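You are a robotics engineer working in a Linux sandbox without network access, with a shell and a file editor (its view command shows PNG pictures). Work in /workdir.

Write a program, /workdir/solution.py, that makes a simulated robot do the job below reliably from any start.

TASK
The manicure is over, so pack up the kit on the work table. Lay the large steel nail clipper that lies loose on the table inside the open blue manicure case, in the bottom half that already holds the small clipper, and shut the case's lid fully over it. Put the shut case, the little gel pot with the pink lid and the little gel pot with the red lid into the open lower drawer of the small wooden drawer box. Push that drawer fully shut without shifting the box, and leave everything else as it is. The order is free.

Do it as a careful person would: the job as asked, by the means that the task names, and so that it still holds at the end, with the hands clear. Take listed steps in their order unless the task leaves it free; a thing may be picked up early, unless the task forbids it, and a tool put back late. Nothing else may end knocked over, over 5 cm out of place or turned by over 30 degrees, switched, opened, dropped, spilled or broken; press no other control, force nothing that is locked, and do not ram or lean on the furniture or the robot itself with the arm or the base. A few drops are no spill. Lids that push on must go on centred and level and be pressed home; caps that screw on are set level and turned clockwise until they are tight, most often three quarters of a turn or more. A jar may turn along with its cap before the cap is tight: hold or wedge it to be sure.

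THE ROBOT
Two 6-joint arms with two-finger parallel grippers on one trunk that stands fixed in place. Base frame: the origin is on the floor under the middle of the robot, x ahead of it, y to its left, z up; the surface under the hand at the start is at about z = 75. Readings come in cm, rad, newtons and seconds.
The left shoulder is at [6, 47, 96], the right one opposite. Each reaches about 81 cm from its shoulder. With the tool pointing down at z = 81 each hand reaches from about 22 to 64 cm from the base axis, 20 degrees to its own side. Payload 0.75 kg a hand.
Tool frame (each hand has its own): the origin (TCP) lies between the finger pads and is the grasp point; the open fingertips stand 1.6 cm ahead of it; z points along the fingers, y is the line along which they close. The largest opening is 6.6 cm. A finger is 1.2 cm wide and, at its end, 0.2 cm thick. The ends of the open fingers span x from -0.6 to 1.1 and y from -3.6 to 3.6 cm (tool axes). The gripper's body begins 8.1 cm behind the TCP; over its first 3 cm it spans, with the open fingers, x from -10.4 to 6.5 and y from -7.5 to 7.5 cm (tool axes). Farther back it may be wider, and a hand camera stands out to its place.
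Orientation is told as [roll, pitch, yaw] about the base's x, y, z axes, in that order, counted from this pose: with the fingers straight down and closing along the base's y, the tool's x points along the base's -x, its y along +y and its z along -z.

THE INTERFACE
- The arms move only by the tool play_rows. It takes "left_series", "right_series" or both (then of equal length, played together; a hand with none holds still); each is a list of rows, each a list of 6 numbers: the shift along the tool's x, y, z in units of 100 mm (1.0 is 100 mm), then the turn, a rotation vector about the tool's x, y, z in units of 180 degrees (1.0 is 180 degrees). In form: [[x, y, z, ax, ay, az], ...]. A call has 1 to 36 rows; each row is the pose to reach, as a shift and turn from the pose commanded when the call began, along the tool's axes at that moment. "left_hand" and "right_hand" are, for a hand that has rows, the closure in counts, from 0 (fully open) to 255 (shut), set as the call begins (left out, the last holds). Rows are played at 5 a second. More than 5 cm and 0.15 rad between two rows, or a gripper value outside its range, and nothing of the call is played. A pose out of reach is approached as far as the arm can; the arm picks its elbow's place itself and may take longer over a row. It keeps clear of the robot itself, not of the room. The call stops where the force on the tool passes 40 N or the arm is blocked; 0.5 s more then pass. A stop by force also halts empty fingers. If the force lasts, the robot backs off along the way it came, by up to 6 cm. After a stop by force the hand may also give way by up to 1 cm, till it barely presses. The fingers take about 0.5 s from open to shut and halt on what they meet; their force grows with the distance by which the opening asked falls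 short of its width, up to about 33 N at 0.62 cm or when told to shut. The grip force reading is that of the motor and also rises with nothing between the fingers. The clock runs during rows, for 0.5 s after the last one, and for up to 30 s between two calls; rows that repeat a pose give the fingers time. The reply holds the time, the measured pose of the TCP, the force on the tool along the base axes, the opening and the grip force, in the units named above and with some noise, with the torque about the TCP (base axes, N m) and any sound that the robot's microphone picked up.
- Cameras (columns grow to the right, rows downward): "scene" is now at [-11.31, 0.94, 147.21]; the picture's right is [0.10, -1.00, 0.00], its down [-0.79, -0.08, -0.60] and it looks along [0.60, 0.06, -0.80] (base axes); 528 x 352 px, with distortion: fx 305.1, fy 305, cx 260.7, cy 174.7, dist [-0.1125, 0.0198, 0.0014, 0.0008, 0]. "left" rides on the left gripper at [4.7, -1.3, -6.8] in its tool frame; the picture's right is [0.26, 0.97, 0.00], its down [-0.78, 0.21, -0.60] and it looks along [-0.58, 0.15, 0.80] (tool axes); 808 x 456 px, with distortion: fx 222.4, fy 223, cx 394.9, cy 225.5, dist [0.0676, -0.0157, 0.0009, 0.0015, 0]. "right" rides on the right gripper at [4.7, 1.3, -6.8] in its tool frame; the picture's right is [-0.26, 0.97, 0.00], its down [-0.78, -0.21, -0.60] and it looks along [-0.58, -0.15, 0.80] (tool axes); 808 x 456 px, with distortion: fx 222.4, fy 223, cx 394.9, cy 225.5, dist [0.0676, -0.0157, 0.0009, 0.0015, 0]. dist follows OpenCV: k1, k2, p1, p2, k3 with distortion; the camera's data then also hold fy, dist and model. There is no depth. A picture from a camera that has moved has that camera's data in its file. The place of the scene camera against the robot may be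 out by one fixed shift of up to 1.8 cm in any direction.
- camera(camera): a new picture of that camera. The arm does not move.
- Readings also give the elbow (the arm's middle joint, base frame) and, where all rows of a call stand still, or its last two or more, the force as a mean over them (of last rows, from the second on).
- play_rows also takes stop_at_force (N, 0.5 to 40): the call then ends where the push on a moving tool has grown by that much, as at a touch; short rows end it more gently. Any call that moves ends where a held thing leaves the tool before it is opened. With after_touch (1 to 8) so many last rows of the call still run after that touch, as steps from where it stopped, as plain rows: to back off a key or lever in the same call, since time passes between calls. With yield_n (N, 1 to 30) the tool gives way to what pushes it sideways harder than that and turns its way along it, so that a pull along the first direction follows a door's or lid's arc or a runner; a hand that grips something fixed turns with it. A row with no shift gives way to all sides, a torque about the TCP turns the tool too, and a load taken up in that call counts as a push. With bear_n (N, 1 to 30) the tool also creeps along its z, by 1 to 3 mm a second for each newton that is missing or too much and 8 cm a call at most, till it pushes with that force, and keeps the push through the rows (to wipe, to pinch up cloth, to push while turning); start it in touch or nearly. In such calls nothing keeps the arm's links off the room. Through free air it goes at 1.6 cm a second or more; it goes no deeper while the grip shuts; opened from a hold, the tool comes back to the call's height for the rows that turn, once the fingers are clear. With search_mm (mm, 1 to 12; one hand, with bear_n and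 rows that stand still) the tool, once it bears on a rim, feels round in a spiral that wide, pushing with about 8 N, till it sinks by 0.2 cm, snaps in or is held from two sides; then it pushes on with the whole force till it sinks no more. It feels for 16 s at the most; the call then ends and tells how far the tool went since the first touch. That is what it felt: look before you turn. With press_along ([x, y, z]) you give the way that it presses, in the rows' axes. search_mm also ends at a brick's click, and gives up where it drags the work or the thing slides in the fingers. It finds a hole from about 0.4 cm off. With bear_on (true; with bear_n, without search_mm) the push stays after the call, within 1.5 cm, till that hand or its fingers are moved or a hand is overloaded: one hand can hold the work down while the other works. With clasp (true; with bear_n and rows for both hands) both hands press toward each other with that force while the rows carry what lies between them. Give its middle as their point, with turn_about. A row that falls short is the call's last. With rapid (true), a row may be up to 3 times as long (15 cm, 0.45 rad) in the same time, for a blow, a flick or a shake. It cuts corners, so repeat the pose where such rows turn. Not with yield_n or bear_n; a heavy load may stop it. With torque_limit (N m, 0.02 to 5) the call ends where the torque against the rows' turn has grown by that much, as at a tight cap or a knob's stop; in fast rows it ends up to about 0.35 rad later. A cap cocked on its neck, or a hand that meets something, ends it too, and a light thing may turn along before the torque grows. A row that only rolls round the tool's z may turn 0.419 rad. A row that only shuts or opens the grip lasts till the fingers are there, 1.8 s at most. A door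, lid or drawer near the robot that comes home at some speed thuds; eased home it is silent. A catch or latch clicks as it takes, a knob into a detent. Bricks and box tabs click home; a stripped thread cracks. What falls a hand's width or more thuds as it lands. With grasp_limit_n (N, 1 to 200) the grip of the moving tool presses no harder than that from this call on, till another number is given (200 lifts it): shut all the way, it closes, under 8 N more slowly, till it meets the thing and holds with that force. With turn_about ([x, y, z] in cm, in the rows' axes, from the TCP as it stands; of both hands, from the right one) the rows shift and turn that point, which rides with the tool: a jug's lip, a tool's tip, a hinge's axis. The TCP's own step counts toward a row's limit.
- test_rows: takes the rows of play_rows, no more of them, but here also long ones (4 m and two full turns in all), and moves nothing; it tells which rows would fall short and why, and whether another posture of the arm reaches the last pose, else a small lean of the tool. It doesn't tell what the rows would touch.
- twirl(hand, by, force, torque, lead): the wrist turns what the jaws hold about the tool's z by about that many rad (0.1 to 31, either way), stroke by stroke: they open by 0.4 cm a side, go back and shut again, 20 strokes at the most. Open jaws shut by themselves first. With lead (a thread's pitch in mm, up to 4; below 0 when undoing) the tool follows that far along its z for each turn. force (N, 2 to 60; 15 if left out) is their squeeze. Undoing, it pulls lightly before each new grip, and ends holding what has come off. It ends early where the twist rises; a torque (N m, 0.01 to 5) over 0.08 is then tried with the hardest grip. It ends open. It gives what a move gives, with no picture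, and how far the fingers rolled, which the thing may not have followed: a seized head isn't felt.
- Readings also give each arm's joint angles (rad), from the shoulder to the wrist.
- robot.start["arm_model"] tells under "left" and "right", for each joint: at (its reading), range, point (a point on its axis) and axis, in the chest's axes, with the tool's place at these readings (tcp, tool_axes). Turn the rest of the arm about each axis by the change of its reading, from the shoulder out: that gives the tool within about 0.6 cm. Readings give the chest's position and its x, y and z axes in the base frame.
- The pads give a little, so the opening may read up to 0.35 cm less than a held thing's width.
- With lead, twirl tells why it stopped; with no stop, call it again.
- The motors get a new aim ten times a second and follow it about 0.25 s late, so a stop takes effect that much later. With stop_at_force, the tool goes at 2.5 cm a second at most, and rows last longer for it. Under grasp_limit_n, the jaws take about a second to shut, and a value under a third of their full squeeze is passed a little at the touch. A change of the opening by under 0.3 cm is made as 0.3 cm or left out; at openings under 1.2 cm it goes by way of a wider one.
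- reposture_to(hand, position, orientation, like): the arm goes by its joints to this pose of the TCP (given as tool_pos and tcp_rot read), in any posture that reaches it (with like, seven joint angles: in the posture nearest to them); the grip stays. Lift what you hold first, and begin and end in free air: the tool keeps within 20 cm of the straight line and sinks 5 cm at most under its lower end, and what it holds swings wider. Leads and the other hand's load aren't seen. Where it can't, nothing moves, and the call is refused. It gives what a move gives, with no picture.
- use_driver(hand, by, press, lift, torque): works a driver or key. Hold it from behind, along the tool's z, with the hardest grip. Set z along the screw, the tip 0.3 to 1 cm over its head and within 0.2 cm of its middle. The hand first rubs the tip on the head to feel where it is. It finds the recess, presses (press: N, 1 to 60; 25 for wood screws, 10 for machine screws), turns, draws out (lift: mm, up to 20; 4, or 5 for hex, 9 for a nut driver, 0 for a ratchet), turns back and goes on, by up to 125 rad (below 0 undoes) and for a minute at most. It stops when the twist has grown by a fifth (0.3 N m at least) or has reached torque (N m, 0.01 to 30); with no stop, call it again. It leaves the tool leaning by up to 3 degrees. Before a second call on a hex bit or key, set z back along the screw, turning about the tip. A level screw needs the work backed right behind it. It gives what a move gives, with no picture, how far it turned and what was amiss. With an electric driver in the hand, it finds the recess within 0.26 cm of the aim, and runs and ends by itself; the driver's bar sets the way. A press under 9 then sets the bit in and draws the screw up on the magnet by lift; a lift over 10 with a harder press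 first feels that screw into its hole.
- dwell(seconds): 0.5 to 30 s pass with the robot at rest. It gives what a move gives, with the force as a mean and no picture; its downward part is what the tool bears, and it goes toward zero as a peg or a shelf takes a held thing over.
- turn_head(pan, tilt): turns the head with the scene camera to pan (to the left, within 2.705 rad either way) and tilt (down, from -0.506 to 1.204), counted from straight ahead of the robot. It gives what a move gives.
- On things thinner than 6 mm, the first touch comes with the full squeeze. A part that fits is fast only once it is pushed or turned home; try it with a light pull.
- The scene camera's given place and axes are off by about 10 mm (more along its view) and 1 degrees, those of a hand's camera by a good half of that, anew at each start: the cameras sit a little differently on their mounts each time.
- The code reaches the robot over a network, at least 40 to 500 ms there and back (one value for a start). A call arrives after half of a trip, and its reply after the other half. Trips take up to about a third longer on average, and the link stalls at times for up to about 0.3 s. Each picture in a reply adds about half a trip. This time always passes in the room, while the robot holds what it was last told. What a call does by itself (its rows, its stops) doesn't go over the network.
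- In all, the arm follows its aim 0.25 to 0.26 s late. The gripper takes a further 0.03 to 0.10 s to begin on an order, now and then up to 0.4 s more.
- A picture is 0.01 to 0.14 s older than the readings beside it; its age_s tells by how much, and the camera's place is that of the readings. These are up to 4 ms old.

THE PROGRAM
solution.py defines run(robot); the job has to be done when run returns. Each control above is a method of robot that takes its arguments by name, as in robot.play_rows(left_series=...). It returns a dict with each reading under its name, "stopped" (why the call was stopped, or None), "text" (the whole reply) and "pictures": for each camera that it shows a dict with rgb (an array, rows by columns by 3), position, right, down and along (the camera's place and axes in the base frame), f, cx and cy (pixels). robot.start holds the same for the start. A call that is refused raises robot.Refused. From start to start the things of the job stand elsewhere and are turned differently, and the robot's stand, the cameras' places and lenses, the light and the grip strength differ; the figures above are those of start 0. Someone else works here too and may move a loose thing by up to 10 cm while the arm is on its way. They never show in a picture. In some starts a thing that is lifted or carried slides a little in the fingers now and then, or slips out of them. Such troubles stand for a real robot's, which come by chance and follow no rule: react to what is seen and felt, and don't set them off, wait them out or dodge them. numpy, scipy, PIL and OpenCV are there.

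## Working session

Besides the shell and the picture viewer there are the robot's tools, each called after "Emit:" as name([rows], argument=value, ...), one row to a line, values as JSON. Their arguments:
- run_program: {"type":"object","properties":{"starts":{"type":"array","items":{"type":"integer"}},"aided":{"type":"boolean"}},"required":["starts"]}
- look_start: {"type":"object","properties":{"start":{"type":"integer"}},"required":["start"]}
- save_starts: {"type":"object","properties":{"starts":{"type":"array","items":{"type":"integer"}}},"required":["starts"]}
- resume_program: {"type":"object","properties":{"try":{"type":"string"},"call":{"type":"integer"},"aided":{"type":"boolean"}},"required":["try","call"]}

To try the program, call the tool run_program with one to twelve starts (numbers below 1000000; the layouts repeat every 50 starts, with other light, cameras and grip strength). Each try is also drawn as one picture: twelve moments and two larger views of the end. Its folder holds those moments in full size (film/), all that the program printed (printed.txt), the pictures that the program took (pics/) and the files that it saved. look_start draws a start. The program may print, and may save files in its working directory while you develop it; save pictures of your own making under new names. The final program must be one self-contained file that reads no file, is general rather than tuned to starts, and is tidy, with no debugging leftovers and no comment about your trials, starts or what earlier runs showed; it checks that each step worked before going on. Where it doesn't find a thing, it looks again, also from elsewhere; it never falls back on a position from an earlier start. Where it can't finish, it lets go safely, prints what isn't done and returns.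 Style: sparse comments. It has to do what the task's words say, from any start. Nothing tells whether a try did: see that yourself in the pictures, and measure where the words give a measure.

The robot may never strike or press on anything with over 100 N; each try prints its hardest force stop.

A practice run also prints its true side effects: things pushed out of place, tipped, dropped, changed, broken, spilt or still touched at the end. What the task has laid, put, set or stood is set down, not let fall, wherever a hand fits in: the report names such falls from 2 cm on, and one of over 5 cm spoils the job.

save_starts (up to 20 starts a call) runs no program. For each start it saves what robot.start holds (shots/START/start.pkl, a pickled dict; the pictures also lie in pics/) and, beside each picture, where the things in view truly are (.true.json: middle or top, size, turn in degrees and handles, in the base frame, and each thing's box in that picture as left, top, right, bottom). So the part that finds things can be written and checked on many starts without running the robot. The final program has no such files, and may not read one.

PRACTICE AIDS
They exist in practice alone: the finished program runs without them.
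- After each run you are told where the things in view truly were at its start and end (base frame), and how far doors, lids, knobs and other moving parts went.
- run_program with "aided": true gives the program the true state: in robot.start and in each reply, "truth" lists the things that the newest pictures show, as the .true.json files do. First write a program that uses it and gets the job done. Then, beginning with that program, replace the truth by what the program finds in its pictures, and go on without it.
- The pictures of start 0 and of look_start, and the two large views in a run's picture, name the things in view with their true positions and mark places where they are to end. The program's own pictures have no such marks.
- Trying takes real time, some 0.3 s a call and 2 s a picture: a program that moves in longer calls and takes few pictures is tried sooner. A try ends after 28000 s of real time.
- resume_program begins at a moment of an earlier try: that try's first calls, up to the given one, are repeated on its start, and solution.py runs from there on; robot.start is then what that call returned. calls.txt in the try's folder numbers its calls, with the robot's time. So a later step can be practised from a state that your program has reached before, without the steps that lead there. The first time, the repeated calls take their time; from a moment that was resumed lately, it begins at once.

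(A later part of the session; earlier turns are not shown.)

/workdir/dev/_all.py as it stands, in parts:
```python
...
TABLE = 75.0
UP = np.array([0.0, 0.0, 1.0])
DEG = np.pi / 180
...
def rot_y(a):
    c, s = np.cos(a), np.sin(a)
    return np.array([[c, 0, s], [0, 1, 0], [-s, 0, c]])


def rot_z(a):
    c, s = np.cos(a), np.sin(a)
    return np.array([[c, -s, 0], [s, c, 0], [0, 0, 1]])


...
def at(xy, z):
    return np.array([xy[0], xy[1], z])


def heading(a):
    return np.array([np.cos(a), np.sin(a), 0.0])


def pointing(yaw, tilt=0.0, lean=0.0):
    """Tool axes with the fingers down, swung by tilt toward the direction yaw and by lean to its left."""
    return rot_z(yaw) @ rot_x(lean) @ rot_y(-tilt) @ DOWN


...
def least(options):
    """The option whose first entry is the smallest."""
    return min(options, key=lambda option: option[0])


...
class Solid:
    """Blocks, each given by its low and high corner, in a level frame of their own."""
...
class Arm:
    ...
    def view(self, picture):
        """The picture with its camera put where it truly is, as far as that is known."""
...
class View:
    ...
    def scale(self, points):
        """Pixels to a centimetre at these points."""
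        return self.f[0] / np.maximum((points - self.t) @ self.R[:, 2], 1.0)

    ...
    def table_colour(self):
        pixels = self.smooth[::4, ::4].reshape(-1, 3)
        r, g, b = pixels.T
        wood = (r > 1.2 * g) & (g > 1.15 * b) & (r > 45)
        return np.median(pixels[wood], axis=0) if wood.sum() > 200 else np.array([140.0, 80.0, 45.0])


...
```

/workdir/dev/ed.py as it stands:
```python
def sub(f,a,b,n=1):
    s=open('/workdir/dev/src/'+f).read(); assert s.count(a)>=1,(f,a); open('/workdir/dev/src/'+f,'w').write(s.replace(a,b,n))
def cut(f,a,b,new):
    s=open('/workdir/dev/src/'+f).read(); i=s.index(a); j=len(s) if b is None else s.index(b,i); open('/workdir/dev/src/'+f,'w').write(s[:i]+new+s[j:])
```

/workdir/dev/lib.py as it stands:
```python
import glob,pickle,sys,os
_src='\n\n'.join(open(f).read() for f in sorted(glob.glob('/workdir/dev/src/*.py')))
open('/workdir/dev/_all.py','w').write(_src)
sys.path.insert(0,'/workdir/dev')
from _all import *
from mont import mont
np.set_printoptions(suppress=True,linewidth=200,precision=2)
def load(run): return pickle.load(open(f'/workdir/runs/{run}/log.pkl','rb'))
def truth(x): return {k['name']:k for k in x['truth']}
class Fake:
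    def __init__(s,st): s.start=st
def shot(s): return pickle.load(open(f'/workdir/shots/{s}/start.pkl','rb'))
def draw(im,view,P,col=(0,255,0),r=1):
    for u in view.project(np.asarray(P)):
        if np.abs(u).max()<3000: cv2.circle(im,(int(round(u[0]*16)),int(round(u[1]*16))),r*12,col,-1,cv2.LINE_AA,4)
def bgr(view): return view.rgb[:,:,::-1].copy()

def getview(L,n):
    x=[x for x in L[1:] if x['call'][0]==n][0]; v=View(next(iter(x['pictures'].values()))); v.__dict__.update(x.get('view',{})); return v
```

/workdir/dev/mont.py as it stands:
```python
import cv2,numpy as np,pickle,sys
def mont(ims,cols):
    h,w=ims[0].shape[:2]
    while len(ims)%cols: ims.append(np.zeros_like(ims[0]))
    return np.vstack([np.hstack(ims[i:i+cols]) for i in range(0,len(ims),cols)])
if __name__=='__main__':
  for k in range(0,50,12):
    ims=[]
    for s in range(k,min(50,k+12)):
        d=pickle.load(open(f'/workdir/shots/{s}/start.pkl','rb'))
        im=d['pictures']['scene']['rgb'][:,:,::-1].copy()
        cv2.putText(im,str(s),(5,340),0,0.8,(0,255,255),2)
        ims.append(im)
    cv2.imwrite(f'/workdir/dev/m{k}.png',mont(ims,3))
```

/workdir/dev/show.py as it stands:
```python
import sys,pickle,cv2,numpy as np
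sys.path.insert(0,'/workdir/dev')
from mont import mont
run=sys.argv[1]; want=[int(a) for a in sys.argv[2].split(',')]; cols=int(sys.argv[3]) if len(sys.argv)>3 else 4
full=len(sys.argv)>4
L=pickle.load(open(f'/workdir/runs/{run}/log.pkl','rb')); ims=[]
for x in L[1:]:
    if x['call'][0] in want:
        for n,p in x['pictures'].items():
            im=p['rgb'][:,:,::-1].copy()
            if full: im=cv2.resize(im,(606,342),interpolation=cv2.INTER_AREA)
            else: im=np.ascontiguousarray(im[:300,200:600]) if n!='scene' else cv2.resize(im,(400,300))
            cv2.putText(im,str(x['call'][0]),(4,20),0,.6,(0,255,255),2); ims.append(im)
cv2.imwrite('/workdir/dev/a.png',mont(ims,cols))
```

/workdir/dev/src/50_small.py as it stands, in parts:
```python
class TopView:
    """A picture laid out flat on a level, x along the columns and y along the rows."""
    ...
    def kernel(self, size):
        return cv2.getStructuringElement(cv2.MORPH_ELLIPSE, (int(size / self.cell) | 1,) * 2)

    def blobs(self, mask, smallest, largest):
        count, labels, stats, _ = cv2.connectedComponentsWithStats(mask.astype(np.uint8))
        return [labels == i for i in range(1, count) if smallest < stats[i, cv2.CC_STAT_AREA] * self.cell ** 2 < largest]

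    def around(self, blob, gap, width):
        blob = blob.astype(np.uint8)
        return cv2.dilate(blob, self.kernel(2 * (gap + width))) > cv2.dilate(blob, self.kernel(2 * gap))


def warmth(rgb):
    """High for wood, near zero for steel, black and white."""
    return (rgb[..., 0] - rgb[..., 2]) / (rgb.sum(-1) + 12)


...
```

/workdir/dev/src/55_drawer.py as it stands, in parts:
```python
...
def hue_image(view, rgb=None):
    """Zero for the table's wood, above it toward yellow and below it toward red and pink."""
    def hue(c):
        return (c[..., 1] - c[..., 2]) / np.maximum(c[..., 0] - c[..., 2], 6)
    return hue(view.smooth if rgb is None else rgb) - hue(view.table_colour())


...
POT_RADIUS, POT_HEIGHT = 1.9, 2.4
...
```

View /workdir/runs/021_start28/film.png

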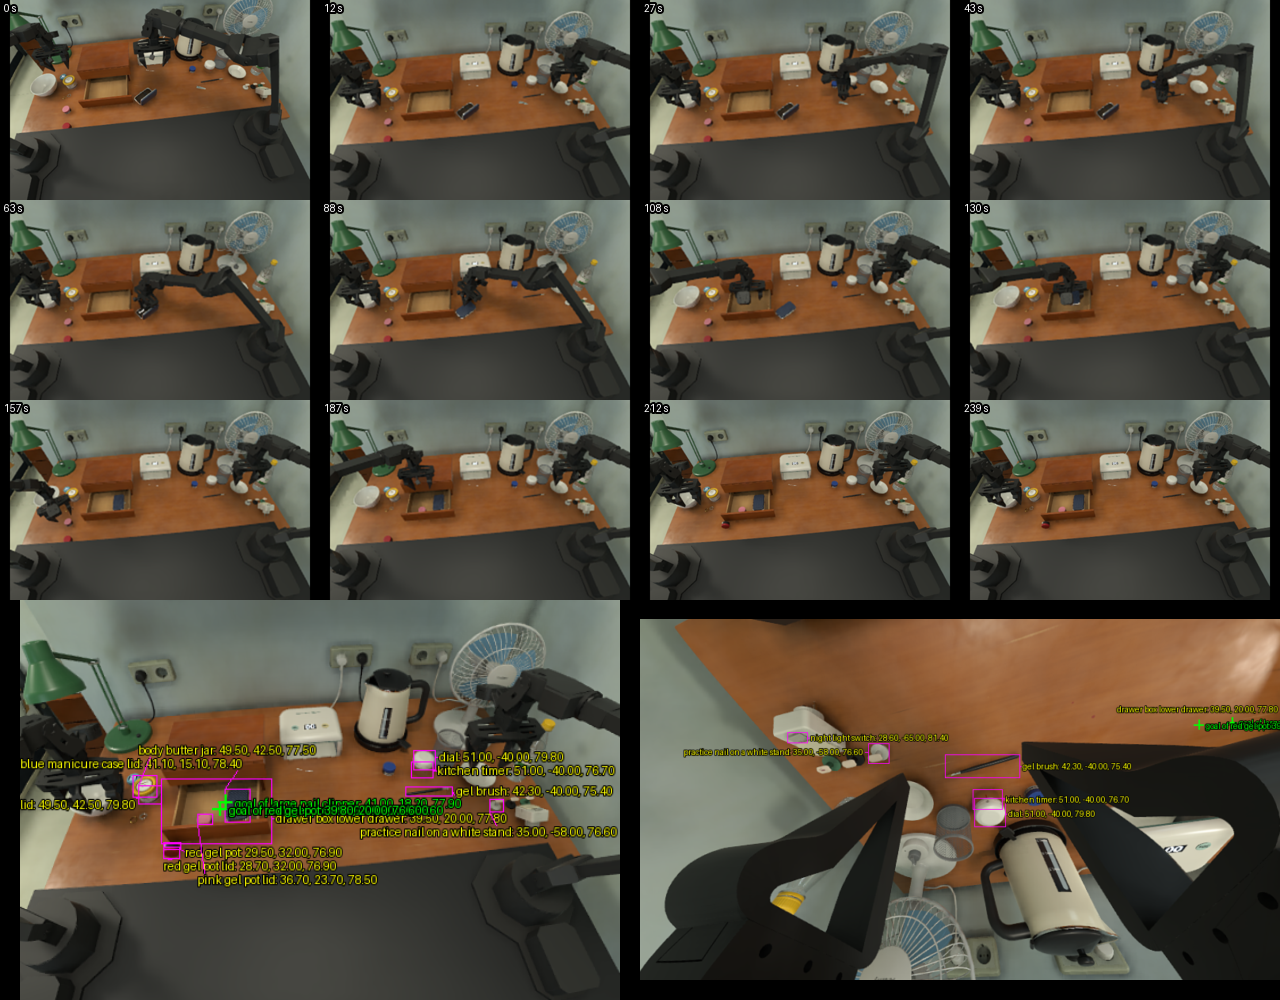

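```bash
cd /workdir/dev; cat src/50_small.py; sed -n 1,45p src/40_case.py; grep -A12 '^65 ' ../runs/021_start42/out.txt | cut -c1-200; python3 show.py 021_start28 118,132,114,107 2
```

```text
class TopView:
    """A picture laid out flat on a level, x along the columns and y along the rows."""

    def __init__(self, view, low, high, z, cell):
        self.low, self.cell = np.array(low[:2], float), cell
        x, y = np.meshgrid(np.arange(low[0], high[0], cell), np.arange(low[1], high[1], cell))
        self.points = np.stack([x, y, np.full_like(x, z)], -1)
        uv = view.project(self.points).astype(np.float32)
        self.rgb = cv2.remap(view.smooth, uv[..., 0], uv[..., 1], cv2.INTER_LINEAR, borderMode=cv2.BORDER_REPLICATE)
        self.valid = view.shows(self.points, 0.1)

    def kernel(self, size):
        return cv2.getStructuringElement(cv2.MORPH_ELLIPSE, (int(size / self.cell) | 1,) * 2)

    def blobs(self, mask, smallest, largest):
        count, labels, stats, _ = cv2.connectedComponentsWithStats(mask.astype(np.uint8))
        return [labels == i for i in range(1, count) if smallest < stats[i, cv2.CC_STAT_AREA] * self.cell ** 2 < largest]

    def around(self, blob, gap, width):
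        blob = blob.astype(np.uint8)
        return cv2.dilate(blob, self.kernel(2 * (gap + width))) > cv2.dilate(blob, self.kernel(2 * gap))


def warmth(rgb):
    """High for wood, near zero for steel, black and white."""
    return (rgb[..., 0] - rgb[..., 2]) / (rgb.sum(-1) + 12)


CLIPPER_BLOCK = np.array([[[-2.6, -0.65, 0.0], [2.6, 0.65, 0.7]]])


@dataclass(eq=False)
class Clipper:
    xy: np.ndarray
    yaw: float = 0.0
    score: float = 0.0

    def solid(self):
        return Solid(at(self.xy, TABLE), self.yaw, CLIPPER_BLOCK)


def find_clippers(view, low, high):
    """Steel things of the large clipper's shape on the bare table, the likeliest first."""
    pixels = view.scale(at((low + high) / 2, TABLE))
    top = TopView(view, low - 5, high + 5, TABLE + 0.35, float(np.clip(0.6 / pixels, 0.06, 0.15)))
    warm, wood = warmth(top.rgb), view.table_colour()
    ground = cv2.morphologyEx(cv2.GaussianBlur(warm, (0, 0), 0.12 / top.cell), cv2.MORPH_CLOSE, top.kernel(2.6))
    steel = (warm < 0.62 * ground) & (ground > 0.3 * warmth(wood)) & top.valid
    found = []
    for blob in top.blobs(cv2.morphologyEx(steel.astype(np.uint8), cv2.MORPH_CLOSE, top.kernel(0.3)), 2.0, 13.0):
        points = top.points[blob][:, :2]
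        centre = points.mean(0)
        variances, axes = np.linalg.eigh(np.cov(points.T))
        width, length = np.sqrt(12 * variances)
        along = (points - centre) @ axes[:, 1]
        ends = np.percentile(along, [1, 99])
        axis = axes[:, 1] * (1 if ends.sum() < 0 else -1)
        ring = top.around(blob, 0.35, 0.4)
        bare = np.mean((warm[ring] > 0.7 * ground[ring]) & (ground[ring] > 0.3 * warmth(wood)) & top.valid[ring])
        shine = np.percentile(top.rgb[blob].min(-1), 75) / wood[0]
        fault = ((length - 5.0) / 0.8) ** 2 + ((width - 1.15) / (0.3 + 0.6 / pixels)) ** 2 + ((1 - bare) / 0.25) ** 2
        fault += (max(0.0, 0.5 - shine) / 0.12) ** 2
        middle = centre + axes[:, 1] * ends.mean()
        found.append(Clipper(middle, np.arctan2(axis[1], axis[0]), np.exp(-fault / 4)))
    return sorted(found, key=lambda c: -c.score)


def find_shut_case(view, near, radius, floor):
    """Search round a case's last place for a dark patch of its shape. Keeps the hinge on the likelier side."""
    top = TopView(view, near.xy - radius - 7, near.xy + radius + 7, floor + 1.6, 0.2)
    dark = np.clip((0.45 - warmth(top.rgb) / warmth(view.table_colour())) / 0.2, -1, 1) * top.valid
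    offsets = grid(*[np.arange(-35, 36) * top.cell] * 2)[:, ::-1]
    allowed = np.linalg.norm(top.points[..., :2] - near.xy, axis=-1) <= radius
    options = []
    for yaw in near.yaw + np.arange(-90, 90, 5) * DEG:
        beyond = np.abs(offsets @ rot_z(yaw)[:2, :2]) - CASE_HALF + 1.35
        depth = np.linalg.norm(np.maximum(beyond, 0), axis=1) - 1.35
        shape = np.where(depth < 0, 1.0, -1.5 * (depth < 1.0)).reshape(71, 71)
        match = np.where(allowed, cv2.filter2D(dark.astype(np.float32), -1, shape, borderType=cv2.BORDER_CONSTANT), -np.inf)
        options.append((-match.max(), top.points.reshape(-1, 3)[match.argmax(), :2], yaw))
    _, xy, yaw = least(options)
    return fit_shut_case(view, Case(xy, yaw, 0.0, 0.0, floor))


def clipper_in_case(view, case):
    """The large clipper if it shows in the bottom half, with a score that tells if it lies flat and clear of the rim."""
    cell = 0.1
    x, y = np.meshgrid(np.arange(-4.55, 4.6, cell), np.arange(-2.35, 0.65, cell))
    points = case.world(np.stack([x, y, np.full_like(x, -0.35)], -1))
    steel = sample(view.smooth[..., 1], view.project(points)) > 0.75 * view.table_colour()[1]
    steel &= view.shows(points) & (np.hypot(np.maximum(np.abs(x) - 3.7, 0), np.maximum(-y - 1.5, 0)) < 0.85)
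    steel = cv2.morphologyEx(steel.astype(np.uint8), cv2.MORPH_CLOSE, np.ones((3, 5)))
    count, labels, stats, _ = cv2.connectedComponentsWithStats(cv2.morphologyEx(steel, cv2.MORPH_OPEN, np.ones((4, 4))))
    if count < 2 or stats[1:, cv2.CC_STAT_AREA].max() * cell ** 2 < 2.0:
        return None
    blob = labels == 1 + stats[1:, cv2.CC_STAT_AREA].argmax()
    flat = np.column_stack([x[blob], y[blob]])
    axis = np.linalg.eigh(np.cov(flat.T))[1][:, 1]
    along = flat @ axis
    middle = flat.mean(0) + axis * ((along.min() + along.max()) / 2 - along.mean())
    tips = middle + np.outer([-2.5, 2.5], axis)
    inside = (np.abs(tips[:, 0]) < 4.6).all() and (tips[:, 1] > -2.3).all() and (tips[:, 1] < 0.5).all()
    return Clipper(case.world(at(middle, 0.0))[:2], case.yaw + np.arctan2(axis[1], axis[0]), float(inside))
CASE_HALF = np.array([5.25, 3.0])
HINGE = np.array([0.0, 3.1, 0.0])


def rounded_outline(half_x, half_y, radius, spacing):
    """Points and outward normals round a rectangle with round corners."""
    points, normals = [], []
    for k, (sx, sy) in enumerate(((1, 1), (-1, 1), (-1, -1), (1, -1))):
        corner = np.array([sx * (half_x - radius), sy * (half_y - radius), 0.0])
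        for a in np.linspace(0, np.pi / 2, max(2, round(1.57 * radius / spacing)), endpoint=False) + k * np.pi / 2:
            points.append(corner + radius * heading(a))
            normals.append(heading(a))
        n, length = heading((k + 1) * np.pi / 2), 2 * ((half_x, half_y)[k % 2] - radius)
        for s in np.linspace(0, length, max(1, round(length / spacing)), endpoint=False):
            points.append(corner + radius * n + s * np.cross(UP, n))
            normals.append(n)
    return np.array(points), np.array(normals)


RIM, RIM_NORMALS = rounded_outline(5.05, 2.81, 1.15, 0.35)
LINING = np.array([[x, y, 0.0] for x in (-3.8, -1.3, 1.3, 3.8) for y in (-1.7, 0.0, 1.7)])


@dataclass(eq=False)
class Case:
    """Its frame lies in the joint between the halves, with y toward the hinge."""
    xy: np.ndarray
    yaw: float
    lid: float = 92 * DEG
    rock: float = 3.6 * DEG
    floor: float = TABLE
    score: float = 0.0

    def axes(self):
        return rot_z(self.yaw) @ rot_x(-self.rock)

    def origin(self):
        return at(self.xy, self.floor + 1.0 + 2.8 * abs(np.sin(self.rock)))

    def world(self, points):
        return np.asarray(points) @ self.axes().T + self.origin()

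    def local(self, points):
        return (points - self.origin()) @ self.axes()

65 play r 6 91.0 [47.23, -21.12, 77.01] [ 0  0 53] F [-12  -8   5] op 6.59
66 play r 4 92.7 [47.36, -21.05, 76.97] [ 0 -1 54] F [-11  -7   3] op 5.93
      T manicure case [48.4, -19.7, 75.6] 54.0 1
      T icure case lid [48.4, -19.7, 76.8] 1.0
>> set_case . R[-0.1   0.8  -0.28] Case([32.  0.] yaw 45.0 lid 0 fl 75.0 s 0.00) 2.50
67 play r 2 93.8 [47.33, -21.05, 78.52] [ 0 -1 53] F [  6   4 -10] op 5.93
      T manicure case [48.4, -19.7, 77.1] 54.0 1
      T icure case lid [48.4, -19.7, 78.4] 1.0
68 play r 20 96.8 [39.23, -11.31, 79.06] [ 0 -1 49] F [4 3 0] op 0.0 stopped in row 9 (right hand): the held thing left the tool; the commanded pose is now the measured one
      T manicure case [42.9, -13.6, 75.6] 51.0 1
      T icure case lid [42.9, -13.5, 76.8] 1.0
!! set_case Stopped('the right arm was stopped: stopped in row 9 (right hand): the held thing left the tool; the commanded pose is now the measured one')
!! hand_over Stopped('the right arm was stopped: stopped in row 9 (right hand): the held thing left the tool; the commanded pose is now the measured one')
```

View /workdir/dev/a.png

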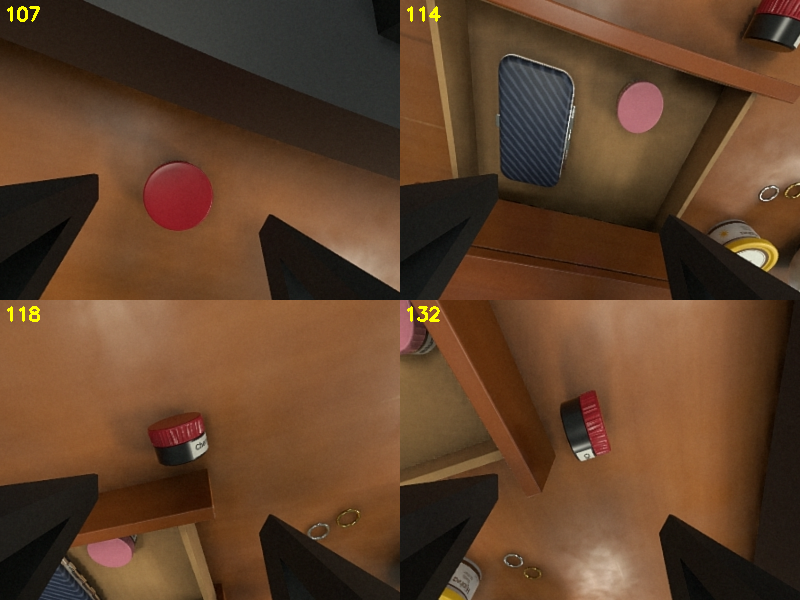

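```bash
cd /workdir/dev; cat src/55_drawer.py; python3 - <<'E'
from lib import *
L=load('021_start28')
T=truth(L[0])
for k in ('pink gel pot','pink gel pot lid','drawer box lower drawer'): print(T[k])
E
```

```text
HALF_BOX, HALF_INSIDE, HALF_WALLS, PANEL = 13.5, 10.8, 11.25, 0.8
PANEL_FOOT, FLOOR, WALL_TOP, PANEL_TOP, LINTEL, SEAM, BOX_TOP = (TABLE + h for h in (0.6, 1.6, 5.9, 6.7, 7.1, 13.35, 14.2))
PER_EDGE = 16


def along_edges(ends):
    """Points and directions on the edges between pairs of corners."""
    ends = np.array(ends, float)
    points = ends[:, :1] + (ends[:, 1:] - ends[:, :1]) * np.linspace(0.05, 0.95, PER_EDGE)[:, None]
    return points.reshape(-1, 3), np.repeat(unit(ends[:, 1] - ends[:, 0]), PER_EDGE, axis=0)


@dataclass(eq=False)
class Drawer:
    """Its frame lies under the middle of the box's front, with x into the box."""
    xy: np.ndarray
    yaw: float = 0.0
    out: float = 14.0
    score: float = 0.0

    def world(self, points):
        return np.asarray(points) @ rot_z(self.yaw).T + at(self.xy, 0.0)

    def local(self, points):
        return (points - at(self.xy, 0.0)) @ rot_z(self.yaw)

    def holds(self, xy):
        x, y, _ = self.local(at(xy, 0.0))
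        return PANEL - self.out < x < 3.5 and abs(y) < HALF_INSIDE

    def blocks(self):
        """Low and high corners of the box, the panel, the two side walls and the floor."""
        f = -self.out
        return np.array([[[0, -HALF_BOX, LINTEL], [19, HALF_BOX, BOX_TOP]],
                         [[f, -HALF_BOX, PANEL_FOOT], [f + PANEL, HALF_BOX, PANEL_TOP]],
                         [[f + PANEL, HALF_INSIDE, FLOOR], [3.4, HALF_WALLS, WALL_TOP]],
                         [[f + PANEL, -HALF_WALLS, FLOOR], [3.4, -HALF_INSIDE, WALL_TOP]],
                         [[f + PANEL, -HALF_WALLS, FLOOR - 0.4], [3.4, HALF_WALLS, FLOOR]]])

    def solid(self):
        return Solid(at(self.xy, 0.0), self.yaw, np.vstack([self.blocks()[:4], [[[0, -HALF_BOX, TABLE], [19, HALF_BOX, LINTEL]]]]))

    def edges(self):
        """Points on its edges and their directions; the pale inside lies right of the first five."""
        f, i, w, b = -self.out, PANEL - self.out, HALF_WALLS, HALF_BOX
        ends = [([i, w, WALL_TOP], [0, w, WALL_TOP]), ([0, -w, WALL_TOP], [i, -w, WALL_TOP]), ([0, 9, LINTEL], [0, -9, LINTEL]),
                ([i, -10, PANEL_TOP], [i, 10, PANEL_TOP]), ([i, -10, FLOOR], [i, 10, FLOOR]),
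                ([f, -b, PANEL_TOP], [f, b, PANEL_TOP]), ([0, -b, BOX_TOP], [0, b, BOX_TOP])]
        for side in (1, -1):
            ends += [([i, side * HALF_INSIDE, z], [0, side * HALF_INSIDE, z]) for z in (WALL_TOP, FLOOR)]
            ends += [([f, side * b, TABLE + 1], [f, side * b, PANEL_TOP]), ([0, side * b, LINTEL], [0, side * b, BOX_TOP])]
        return along_edges(ends)

    def front_edges(self):
        """The same round the fronts of the nearly shut drawers: four edges of the upper one, then four of the lower."""
        f, b, top = -self.out, HALF_BOX, PANEL_TOP + 0.25
        return along_edges([([0, 11, LINTEL], [0, -11, LINTEL]), ([0, -b, SEAM], [0, b, SEAM]),
                            ([0, b, SEAM], [0, b, LINTEL]), ([0, -b, LINTEL], [0, -b, SEAM]),
                            ([f + PANEL, -10, top], [f + PANEL, 10, top]), ([f, b, PANEL_FOOT], [f, -b, PANEL_FOOT]),
                            ([f, b, PANEL_TOP], [f, b, PANEL_FOOT]), ([f, -b, PANEL_FOOT], [f, -b, PANEL_TOP])])

    def pale_border(self, eye):
        x, y, _ = self.local(eye)
        ahead = x < PANEL - self.out
        return np.repeat([y < HALF_WALLS + 1, y > -HALF_WALLS - 1, x < -1, ahead, not ahead] + [False] * 10, PER_EDGE)


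def hue_image(view, rgb=None):
    """Zero for the table's wood, above it toward yellow and below it toward red and pink."""
    def hue(c):
        return (c[..., 1] - c[..., 2]) / np.maximum(c[..., 0] - c[..., 2], 6)
    return hue(view.smooth if rgb is None else rgb) - hue(view.table_colour())


def shifted_onto_pale(view, drawer, pale, radius):
    """The place within radius at which the drawer's border best encloses pale wood."""
    local, tangents = drawer.edges()
    use = drawer.pale_border(view.t) & view.shows(drawer.world(local), 0.3)
    shifts = np.mgrid[-radius:radius + 0.01:0.4, -radius:radius + 0.01:0.4, 0:1].reshape(3, -1).T
    inner, outer = (view.project(drawer.world(local[use] + k * np.cross(tangents[use], UP)) + shifts[:, None]) for k in (0.6, -0.4))
    contrast = np.clip(sample(pale, inner) - sample(pale, outer), -0.2, 0.3).sum(1) - 0.02 * (shifts ** 2).sum(1)
    return drawer.xy + shifts[contrast.argmax(), :2]


def fit_drawer(view, guess, radius=2.4, out_spread=1.0):
    """Refine the drawer: roughly by the border of its pale inside, then by all of its edges."""
    pale = np.clip(hue_image(view), -0.12, 0.2) * 3
    light = np.log(view.smooth[..., 1] + 8)
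    start = np.r_[shifted_onto_pale(view, guess, pale, radius), guess.yaw, guess.out, 0, 0, 0]
    spread = np.r_[5, 5, 0.3, out_spread, view.spread]
    x = start.copy()
    for reach, rough in ((1.0, True), (0.6, True), (0.45, False), (0.3, False), (0.2, False)):
        drawer, seen = Drawer(x[:2], *x[2:4]), view.fixed(x[4:])
        local, tangents = drawer.edges()
        use = seen.shows(drawer.world(local), 0.25) & ~behind_blocks(local, drawer.local(seen.t), drawer.blocks())
        if rough:
            use &= drawer.pale_border(seen.t)
        if use.sum() < 16:
            return replace(guess, score=0.0), np.zeros(3)
        points = drawer.world(local[use])
        uv, normals = seen.normals(points, tangents[use] @ rot_z(drawer.yaw).T)
        scale = seen.scale(points)
        offset, size = find_steps(pale if rough else light, uv, -normals, np.ceil(reach * np.median(scale)), rough)
        noise, firmness = (0.5 + 0.08 * scale, 8) if rough else (0.3 + 0.03 * scale, 3)

        def pixels(x):
            trial = Drawer(x[:2], *x[2:4])
            return view.fixed(x[4:]).project(trial.world(trial.edges()[0][use]))

        x, good = align(pixels, x, start, spread / firmness, uv, -normals, offset, (size - 0.03) / 0.08, noise)
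    return Drawer(x[:2], *x[2:4], score=good / (use.sum() + 20)), x[4:]


FRONT_EDGE = np.repeat(np.arange(8), PER_EDGE)
BESIDE_GAP = np.isin(FRONT_EDGE, [0, 1, 4])


def fit_front(view, guess):
    """Measure the nearly shut drawer: first the upper panel's place, then how far the lower one stands out."""
    light = np.log(view.smooth[..., 1] + 8)
    images = light, np.log(view.smooth[..., 0] + 8) - light
    spread = np.array([5, 5, 0.3, 1, 0.05, 0.05, 0.5])

    def strength(seen, drawer, use, shifts, width):
        local, tangents = drawer.front_edges()
        use = use & seen.shows(drawer.world(local), 1.0)
        points = drawer.world(local[use])
        normals, uv = seen.normals(points, tangents[use] @ rot_z(drawer.yaw).T)[1], seen.project(points + shifts[:, None])
        bright, red = (sample(image, uv + width * normals) - sample(image, uv - width * normals) for image in images)
        return np.where(BESIDE_GAP[use], np.clip(bright, -0.3, 0.7), np.clip(red, -0.25, 0.25)).sum(1)

    def refine(x, part, reaches):
        start = np.r_[x[:4], 0, 0, 0]
        for reach in reaches:
            drawer, seen = Drawer(x[:2], *x[2:4]), view.fixed(x[4:])
            local, tangents = drawer.front_edges()
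            use = part & seen.shows(drawer.world(local), 0.4)
            if use.sum() < PER_EDGE:
                return x, 0.0
            points = drawer.world(local[use])
            (uv, normals), scale = seen.normals(points, tangents[use] @ rot_z(drawer.yaw).T), seen.scale(points)
            steps = [find_steps(image, uv, normals, np.ceil(reach * np.median(scale))) for image in images]
            offset, size = np.where(BESIDE_GAP[use], *steps)

            def pixels(x):
                trial = Drawer(x[:2], *x[2:4])
                return view.fixed(x[4:]).project(trial.world(trial.front_edges()[0][use]))

            x, good = align(pixels, x, start, spread / 3, uv, normals, offset, (size - 0.03) / 0.08, 0.3 + 0.03 * scale)
        return x, good / (use.sum() + 20)

    shifts, options, starts = grid(np.arange(-3.0, 3.01, 0.15), np.arange(-4.0, 4.01, 0.2), np.arange(-1.2, 1.21, 0.4)), [], []
    for yaw in guess.yaw + np.arange(-7, 8) * DEG:
        match = strength(view, replace(guess, yaw=yaw), np.isin(FRONT_EDGE, [0, 2, 3]), shifts, 3)
        options += [(match[i], np.r_[guess.xy + shifts[i, :2], yaw, 0, 0, 0, -shifts[i, 2]]) for i in np.argsort(-match)[:12]]
    for _, x in sorted(options, key=lambda option: -option[0]):
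        if len(starts) < 5 and all((np.abs(x - other)[:3] > (0.5, 0.5, 1.5 * DEG)).any() for other in starts):
            starts.append(x)
    box = max((refine(x, FRONT_EDGE < 4, (0.6, 0.4, 0.3)) for x in starts), key=lambda option: option[1])[0]
    options = []
    for outs, part, reaches in (([0.0], FRONT_EDGE != 4, (0.6, 0.45, 0.3, 0.2, 0.15)),
                                (np.arange(0, 0.85, 0.1), FRONT_EDGE != 4, (0.3, 0.2, 0.15)),
                                (np.arange(1, 6, 0.1), FRONT_EDGE >= 0, (0.3, 0.2, 0.15))):
        out = max(outs, key=lambda out: strength(view.fixed(box[4:]), Drawer(box[:2], box[2], out), part, np.zeros((1, 3)), 1.5)[0])
        x, score = refine(np.r_[box[:3], out, box[4:]], part, reaches)
        options.append(Drawer(x[:2], *x[2:4], score=score))
    return max(options, key=lambda drawer: drawer.score)


def find_drawers(view, low, high):
    top = TopView(view, low, high, PANEL_TOP, 0.3)
    hue = hue_image(view, cv2.GaussianBlur(top.rgb, (0, 0), 1.5))
    pale = (hue > 0.06) & (hue < 0.35) & (warmth(top.rgb) > 0.12) & top.valid
    found = []
    for blob in top.blobs(cv2.morphologyEx(pale.astype(np.uint8), cv2.MORPH_OPEN, top.kernel(2.0)), 120, 420):
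        centre, sides, angle = cv2.minAreaRect(top.points[blob][:, :2].astype(np.float32))
        yaw = wrap(angle * DEG + (np.pi / 2 if sides[0] > sides[1] else 0), np.pi)
        guess = Drawer(np.array(centre) + heading(yaw)[:2] * min(sides) / 2, yaw, min(sides) + PANEL)
        found.append(fit_drawer(view, guess)[0])
    return sorted(found, key=lambda d: -d.score)


POT_RADIUS, POT_HEIGHT = 1.9, 2.4
POT_BLOCKS = np.array([[[-x, -y, 0], [x, y, POT_HEIGHT]] for x, y in ((1.5, 1.5), (1.9, 0.8), (0.8, 1.9))])


@dataclass(eq=False)
class Pot:
    xy: np.ndarray
    floor: float = TABLE
    score: float = 0.0

    def solid(self):
        return Solid(at(self.xy, self.floor), 0.0, POT_BLOCKS)

    def held(self, yaw, tilt):
        """The pose of a hand whose pads lie on the lid's rim."""
        R = pointing(yaw, tilt)
        return at(self.xy, self.floor + 1.95) + 1.15 * R[:, 2], R


def find_pots(view, low, high, floor=TABLE):
    """Round pink and red lids of a gel pot's size, the likeliest first."""
    pixels = view.scale(at((low + high) / 2, floor))
    top = TopView(view, low - 4, high + 4, floor + POT_HEIGHT - 0.4, float(np.clip(0.6 / pixels, 0.08, 0.2)))
    r, g, b = np.moveaxis(top.rgb, -1, 0)
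    wood = view.table_colour()
    rosy = (hue_image(view, top.rgb) < -0.27) & (r > 1.2 * g) & (r > b) & (r > 0.33 * wood[0]) & top.valid
    found = []
    for blob in top.blobs(cv2.morphologyEx(rosy.astype(np.uint8), cv2.MORPH_OPEN, top.kernel(0.6)), 4.0, 36.0):
        points = top.points[blob][:, :2]
        along = points @ np.linalg.eigh(np.cov(points.T))[1][:, 1]
        middle = (along.min() + along.max()) / 2
        whole = top.valid[top.around(blob, 0.0, 0.3)].mean()
        for lid in (points[along < middle], points[along >= middle]) if np.ptp(along) > 3.3 * POT_RADIUS else (points,):
            radii = 2 * np.sqrt(np.linalg.eigvalsh(np.cov(lid.T)))
            fault = ((radii - [POT_RADIUS, POT_RADIUS + 0.2]) ** 2).sum() / (0.3 + 0.8 / pixels) ** 2 + ((1 - whole) / 0.15) ** 2
            found.append(Pot(lid.mean(0), floor, np.exp(-fault / 4)))
    return sorted(found, key=lambda p: -p.score)


def find_dark_patches(view, low, high):
    """Middles and long axes of dark patches of about the case's size that lie on wood."""
    top = TopView(view, low - 8, high + 8, TABLE + 1.5, 0.25)
    wood = view.table_colour()
    dark = ((warmth(top.rgb) < 0.4 * warmth(wood)) | (top.rgb[..., 0] < 0.3 * wood[0])) & top.valid
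    found = []
    for blob in top.blobs(cv2.morphologyEx(dark.astype(np.uint8), cv2.MORPH_OPEN, top.kernel(2.2)), 25, 200):
        points = top.points[blob][:, :2]
        if np.median(top.rgb[blob].max(-1)) < 0.85 * wood[0]:
            axis = np.linalg.eigh(np.cov(points.T))[1][:, 1]
            found.append((points.mean(0), np.arctan2(axis[1], axis[0])))
    return found
{'name': 'pink gel pot', 'centre': [32.0, 42.0, 76.0], 'size': [3.8, 3.8, 2.1], 'yaw': -90.0, 'tilt': 0, 'foot_top_z': [75.0, 77.1]}
{'name': 'pink gel pot lid', 'centre': [32.0, 42.0, 76.9], 'size': [3.8, 3.8, 1.0], 'yaw': -90.0, 'tilt': 0, 'foot_top_z': [76.3, 77.4]}
{'name': 'drawer box lower drawer', 'centre': [39.5, 20.0, 77.8], 'handles': [[33.0, 32.8, 78.6], [33.0, 7.2, 78.6]], 'moves': 'slides', 'axis': [-1.0, 0.0, 0.0], 'now': 14.0, 'shut_open': [0.0, 14.5]}
```

```bash
cd /workdir/dev; python3 - <<'E'
from ed import *
s=open('src/55_drawer.py').read()
i=s.index('POT_RADIUS, POT_HEIGHT ='); j=s.index('def find_dark_patches')
dark=s[j:]
open('src/55_drawer.py','w').write(s[:i].rstrip()+'\n')
t=open('src/50_small.py').read()
k=t.index('def find_shut_case')
open('src/50_small.py','w').write(t[:k]+dark.rstrip()+'\n\n\n'+t[k:])
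open('src/57_pot.py','w').write('''POT_RADIUS, POT_HEIGHT, LID_DEPTH = 1.9, 2.4, 1.05
POT_BLOCKS = np.array([[[-x, -y, 0], [x, y, POT_HEIGHT]] for x, y in ((1.5, 1.5), (1.9, 0.8), (0.8, 1.9))])
WHEEL_BLOCK = np.array([[[-POT_HEIGHT / 2, -POT_RADIUS, 0], [POT_HEIGHT / 2, POT_RADIUS, 2 * POT_RADIUS]]])


@dataclass(eq=False)
class Pot:
    """Its lid is tipped from straight up toward the direction yaw."""
    xy: np.ndarray
    floor: float = TABLE
    score: float = 0.0
    tipped: float = 0.0
    yaw: float = 0.0

    def axes(self):
        return rot_z(self.yaw) @ rot_y(self.tipped)

    def centre(self):
        return at(self.xy, self.floor + POT_HEIGHT / 2 * abs(np.cos(self.tipped)) + POT_RADIUS * np.sin(self.tipped))

    def on_rim(self):
        return 1 < self.tipped < 2

    def solid(self):
        return Solid(at(self.xy, self.floor), self.yaw, WHEEL_BLOCK if self.on_rim() else POT_BLOCKS)

    def held(self, yaw, tilt):
        """The pose of a hand whose pads lie on the lid's rim, or as high on a pot that is upside down."""
        R = pointing(yaw, tilt)
        return self.centre() + 0.75 * (heading(self.yaw) if self.on_rim() else UP) + 1.15 * R[:, 2], R

    def drawn(self, top, eye):
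        """Its lid as 1 and its body as 2, as they would show in a top view."""
        image, axes = np.zeros(top.valid.shape, np.uint8), self.axes()
        circle = POT_RADIUS * np.array([heading(a) for a in np.arange(24) * np.pi / 12]) @ axes.T
        lid, joint, foot = (self.centre() + (POT_HEIGHT / 2 - depth) * axes[:, 2] for depth in (0, LID_DEPTH, POT_HEIGHT))
        parts = [(2, foot, 0.96), (1, lid, 1.0)]
        for label, end, size in parts if (eye - joint) @ axes[:, 2] > 0 else parts[::-1]:
            rays = np.vstack([joint + size * circle, end + size * circle]) - eye
            flat = eye[:2] + rays[:, :2] * (top.points[0, 0, 2] - eye[2]) / rays[:, 2:]
            cv2.fillConvexPoly(image, cv2.convexHull(np.round(16 * (flat - top.low) / top.cell - 0).astype(np.int32)), label, shift=4)
        return image


def pot_colours(view, low, high, floor):
    """A top view, with its pink or red parts and its black or white ones."""
    pixels = view.scale(at((low + high) / 2, floor))
    top = TopView(view, low, high, floor + POT_HEIGHT - 0.4, float(np.clip(0.6 / pixels, 0.08, 0.2)))
    r, g, b = np.moveaxis(top.rgb, -1, 0)
    wood = view.table_colour()
    rosy = (hue_image(view, top.rgb) < -0.27) & (r > 1.2 * g) & (r > b) & (r > 0.33 * wood[0]) & top.valid
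    return top, rosy, (warmth(top.rgb) < 0.45 * warmth(wood)) & top.valid & ~rosy


def fit_pot(view, xy, floor):
    """The pot near xy that best explains the picture: upright, upside down or on its rim."""
    top, rosy, plain = pot_colours(view, xy - 7, xy + 7, floor)
    lid, body = (np.pad((2 * mask - 1) * top.valid, int(3 / top.cell)).astype(np.float32) for mask in (rosy, plain))

    def matched(pot, reach):
        drawn, cut = pot.drawn(top, view.t), int(3 / top.cell) - int(reach / top.cell)
        inner = np.s_[cut:lid.shape[0] - cut, cut:lid.shape[1] - cut]
        gain = sum(weight * cv2.matchTemplate(image[inner], (drawn == label).astype(np.float32), cv2.TM_CCORR)
                   for weight, image, label in ((3, lid, 1), (1, body, 2)))
        shift = np.array(cv2.minMaxLoc(gain)[3]) - int(reach / top.cell)
        return -gain.max(), replace(pot, xy=pot.xy + shift * top.cell)

    lies = [(0.0, 0.0), (np.pi, 0.0)] + [(np.pi / 2, yaw) for yaw in np.arange(24) * np.pi / 12]
    pot = least(matched(matched(Pot(xy, floor, 0.0, *lie), 3.0)[1], 0.6) for lie in lies)[1]
    if pot.on_rim():
        pot = least(matched(replace(pot, yaw=pot.yaw + turn * DEG), 0.6) for turn in (-8, -4, 0, 4, 8))[1]
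    drawn = pot.drawn(top, view.t)
    ring = top.around(drawn > 0, 0.3, 0.4)
    shares = [(mask[part].sum() + 0.3 / top.cell ** 2) / (part.sum() + 0.3 / top.cell ** 2)
              for mask, part in ((rosy, drawn == 1), (plain, drawn == 2), (~rosy & ~plain, ring))]
    return replace(pot, score=np.prod(shares))


def find_pots(view, low, high, floor=TABLE):
    """Round pink and red lids of a gel pot's size, the likeliest first."""
    pixels = view.scale(at((low + high) / 2, floor))
    top, rosy, _ = pot_colours(view, low - 4, high + 4, floor)
    found = []
    for blob in top.blobs(cv2.morphologyEx(rosy.astype(np.uint8), cv2.MORPH_OPEN, top.kernel(0.6)), 4.0, 36.0):
        points = top.points[blob][:, :2]
        along = points @ np.linalg.eigh(np.cov(points.T))[1][:, 1]
        middle = (along.min() + along.max()) / 2
        whole = top.valid[top.around(blob, 0.0, 0.3)].mean()
        for lid in (points[along < middle], points[along >= middle]) if np.ptp(along) > 3.3 * POT_RADIUS else (points,):
            radii = 2 * np.sqrt(np.linalg.eigvalsh(np.cov(lid.T)))
            fault = ((radii - [POT_RADIUS, POT_RADIUS + 0.2]) ** 2).sum() / (0.3 + 0.8 / pixels) ** 2 + ((1 - whole) / 0.15) ** 2
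            found.append(Pot(lid.mean(0), floor, np.exp(-fault / 4)))
    return sorted(found, key=lambda p: -p.score)
''')
E
cat > t40.py <<'E'
from lib import *
import time
L=load(sys.argv[1]); ims=[]
for n,xy,fl in eval(sys.argv[2]):
    v=getview(L,n); t=time.time(); p=fit_pot(v,np.array(xy,float),fl); print(n,p,round(time.time()-t,2))
    top,rosy,plain=pot_colours(v,p.xy-5,p.xy+5,fl); im=top.rgb[:,:,::-1].astype(np.uint8).copy(); d=p.drawn(top,v.t)
    m=np.dstack([plain*200,plain*200,rosy*255]).astype(np.uint8)
    im=cv2.resize(im,(200,200)); m=cv2.resize(m,(200,200),interpolation=cv2.INTER_NEAREST); d=cv2.resize(d,(200,200),interpolation=cv2.INTER_NEAREST)
    e=cv2.Canny(d*100,50,50)>0; im[e]=(0,255,0); m[e]=(0,255,0); ims.append(np.vstack([im,m]))
cv2.imwrite('a.png',np.hstack(ims))
E
python3 t40.py 021_start28 "[(118,(29,32),75),(132,(29,32),75),(122,(29,32),75),(116,(29,32),75),(107,(22,40),75),(114,(36.7,23.7),76.6)]"
```

```text
118 Pot(xy=array([29.4 , 31.84]), floor=75, score=np.float64(0.5697787357251953), tipped=1.5707963267948966, yaw=np.float64(3.141592653589793)) 0.16
132 Pot(xy=array([29.24, 31.6 ]), floor=75, score=np.float64(0.7082206424522972), tipped=1.5707963267948966, yaw=np.float64(3.07177948351002)) 0.16
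122 Pot(xy=array([29.48, 32.08]), floor=75, score=np.float64(0.7447194683568307), tipped=1.5707963267948966, yaw=np.float64(3.141592653589793)) 0.17
116 Pot(xy=array([30.21, 32.52]), floor=75, score=np.float64(0.03543758437800345), tipped=1.5707963267948966, yaw=np.float64(2.8797932657906435)) 0.07
107 Pot(xy=array([21.76, 40.  ]), floor=75, score=np.float64(0.9650327817670934), tipped=0.0, yaw=0.0) 0.15
114 Pot(xy=array([36.46, 23.54]), floor=76.6, score=np.float64(0.5076235034174325), tipped=0.0, yaw=0.0) 0.15
```

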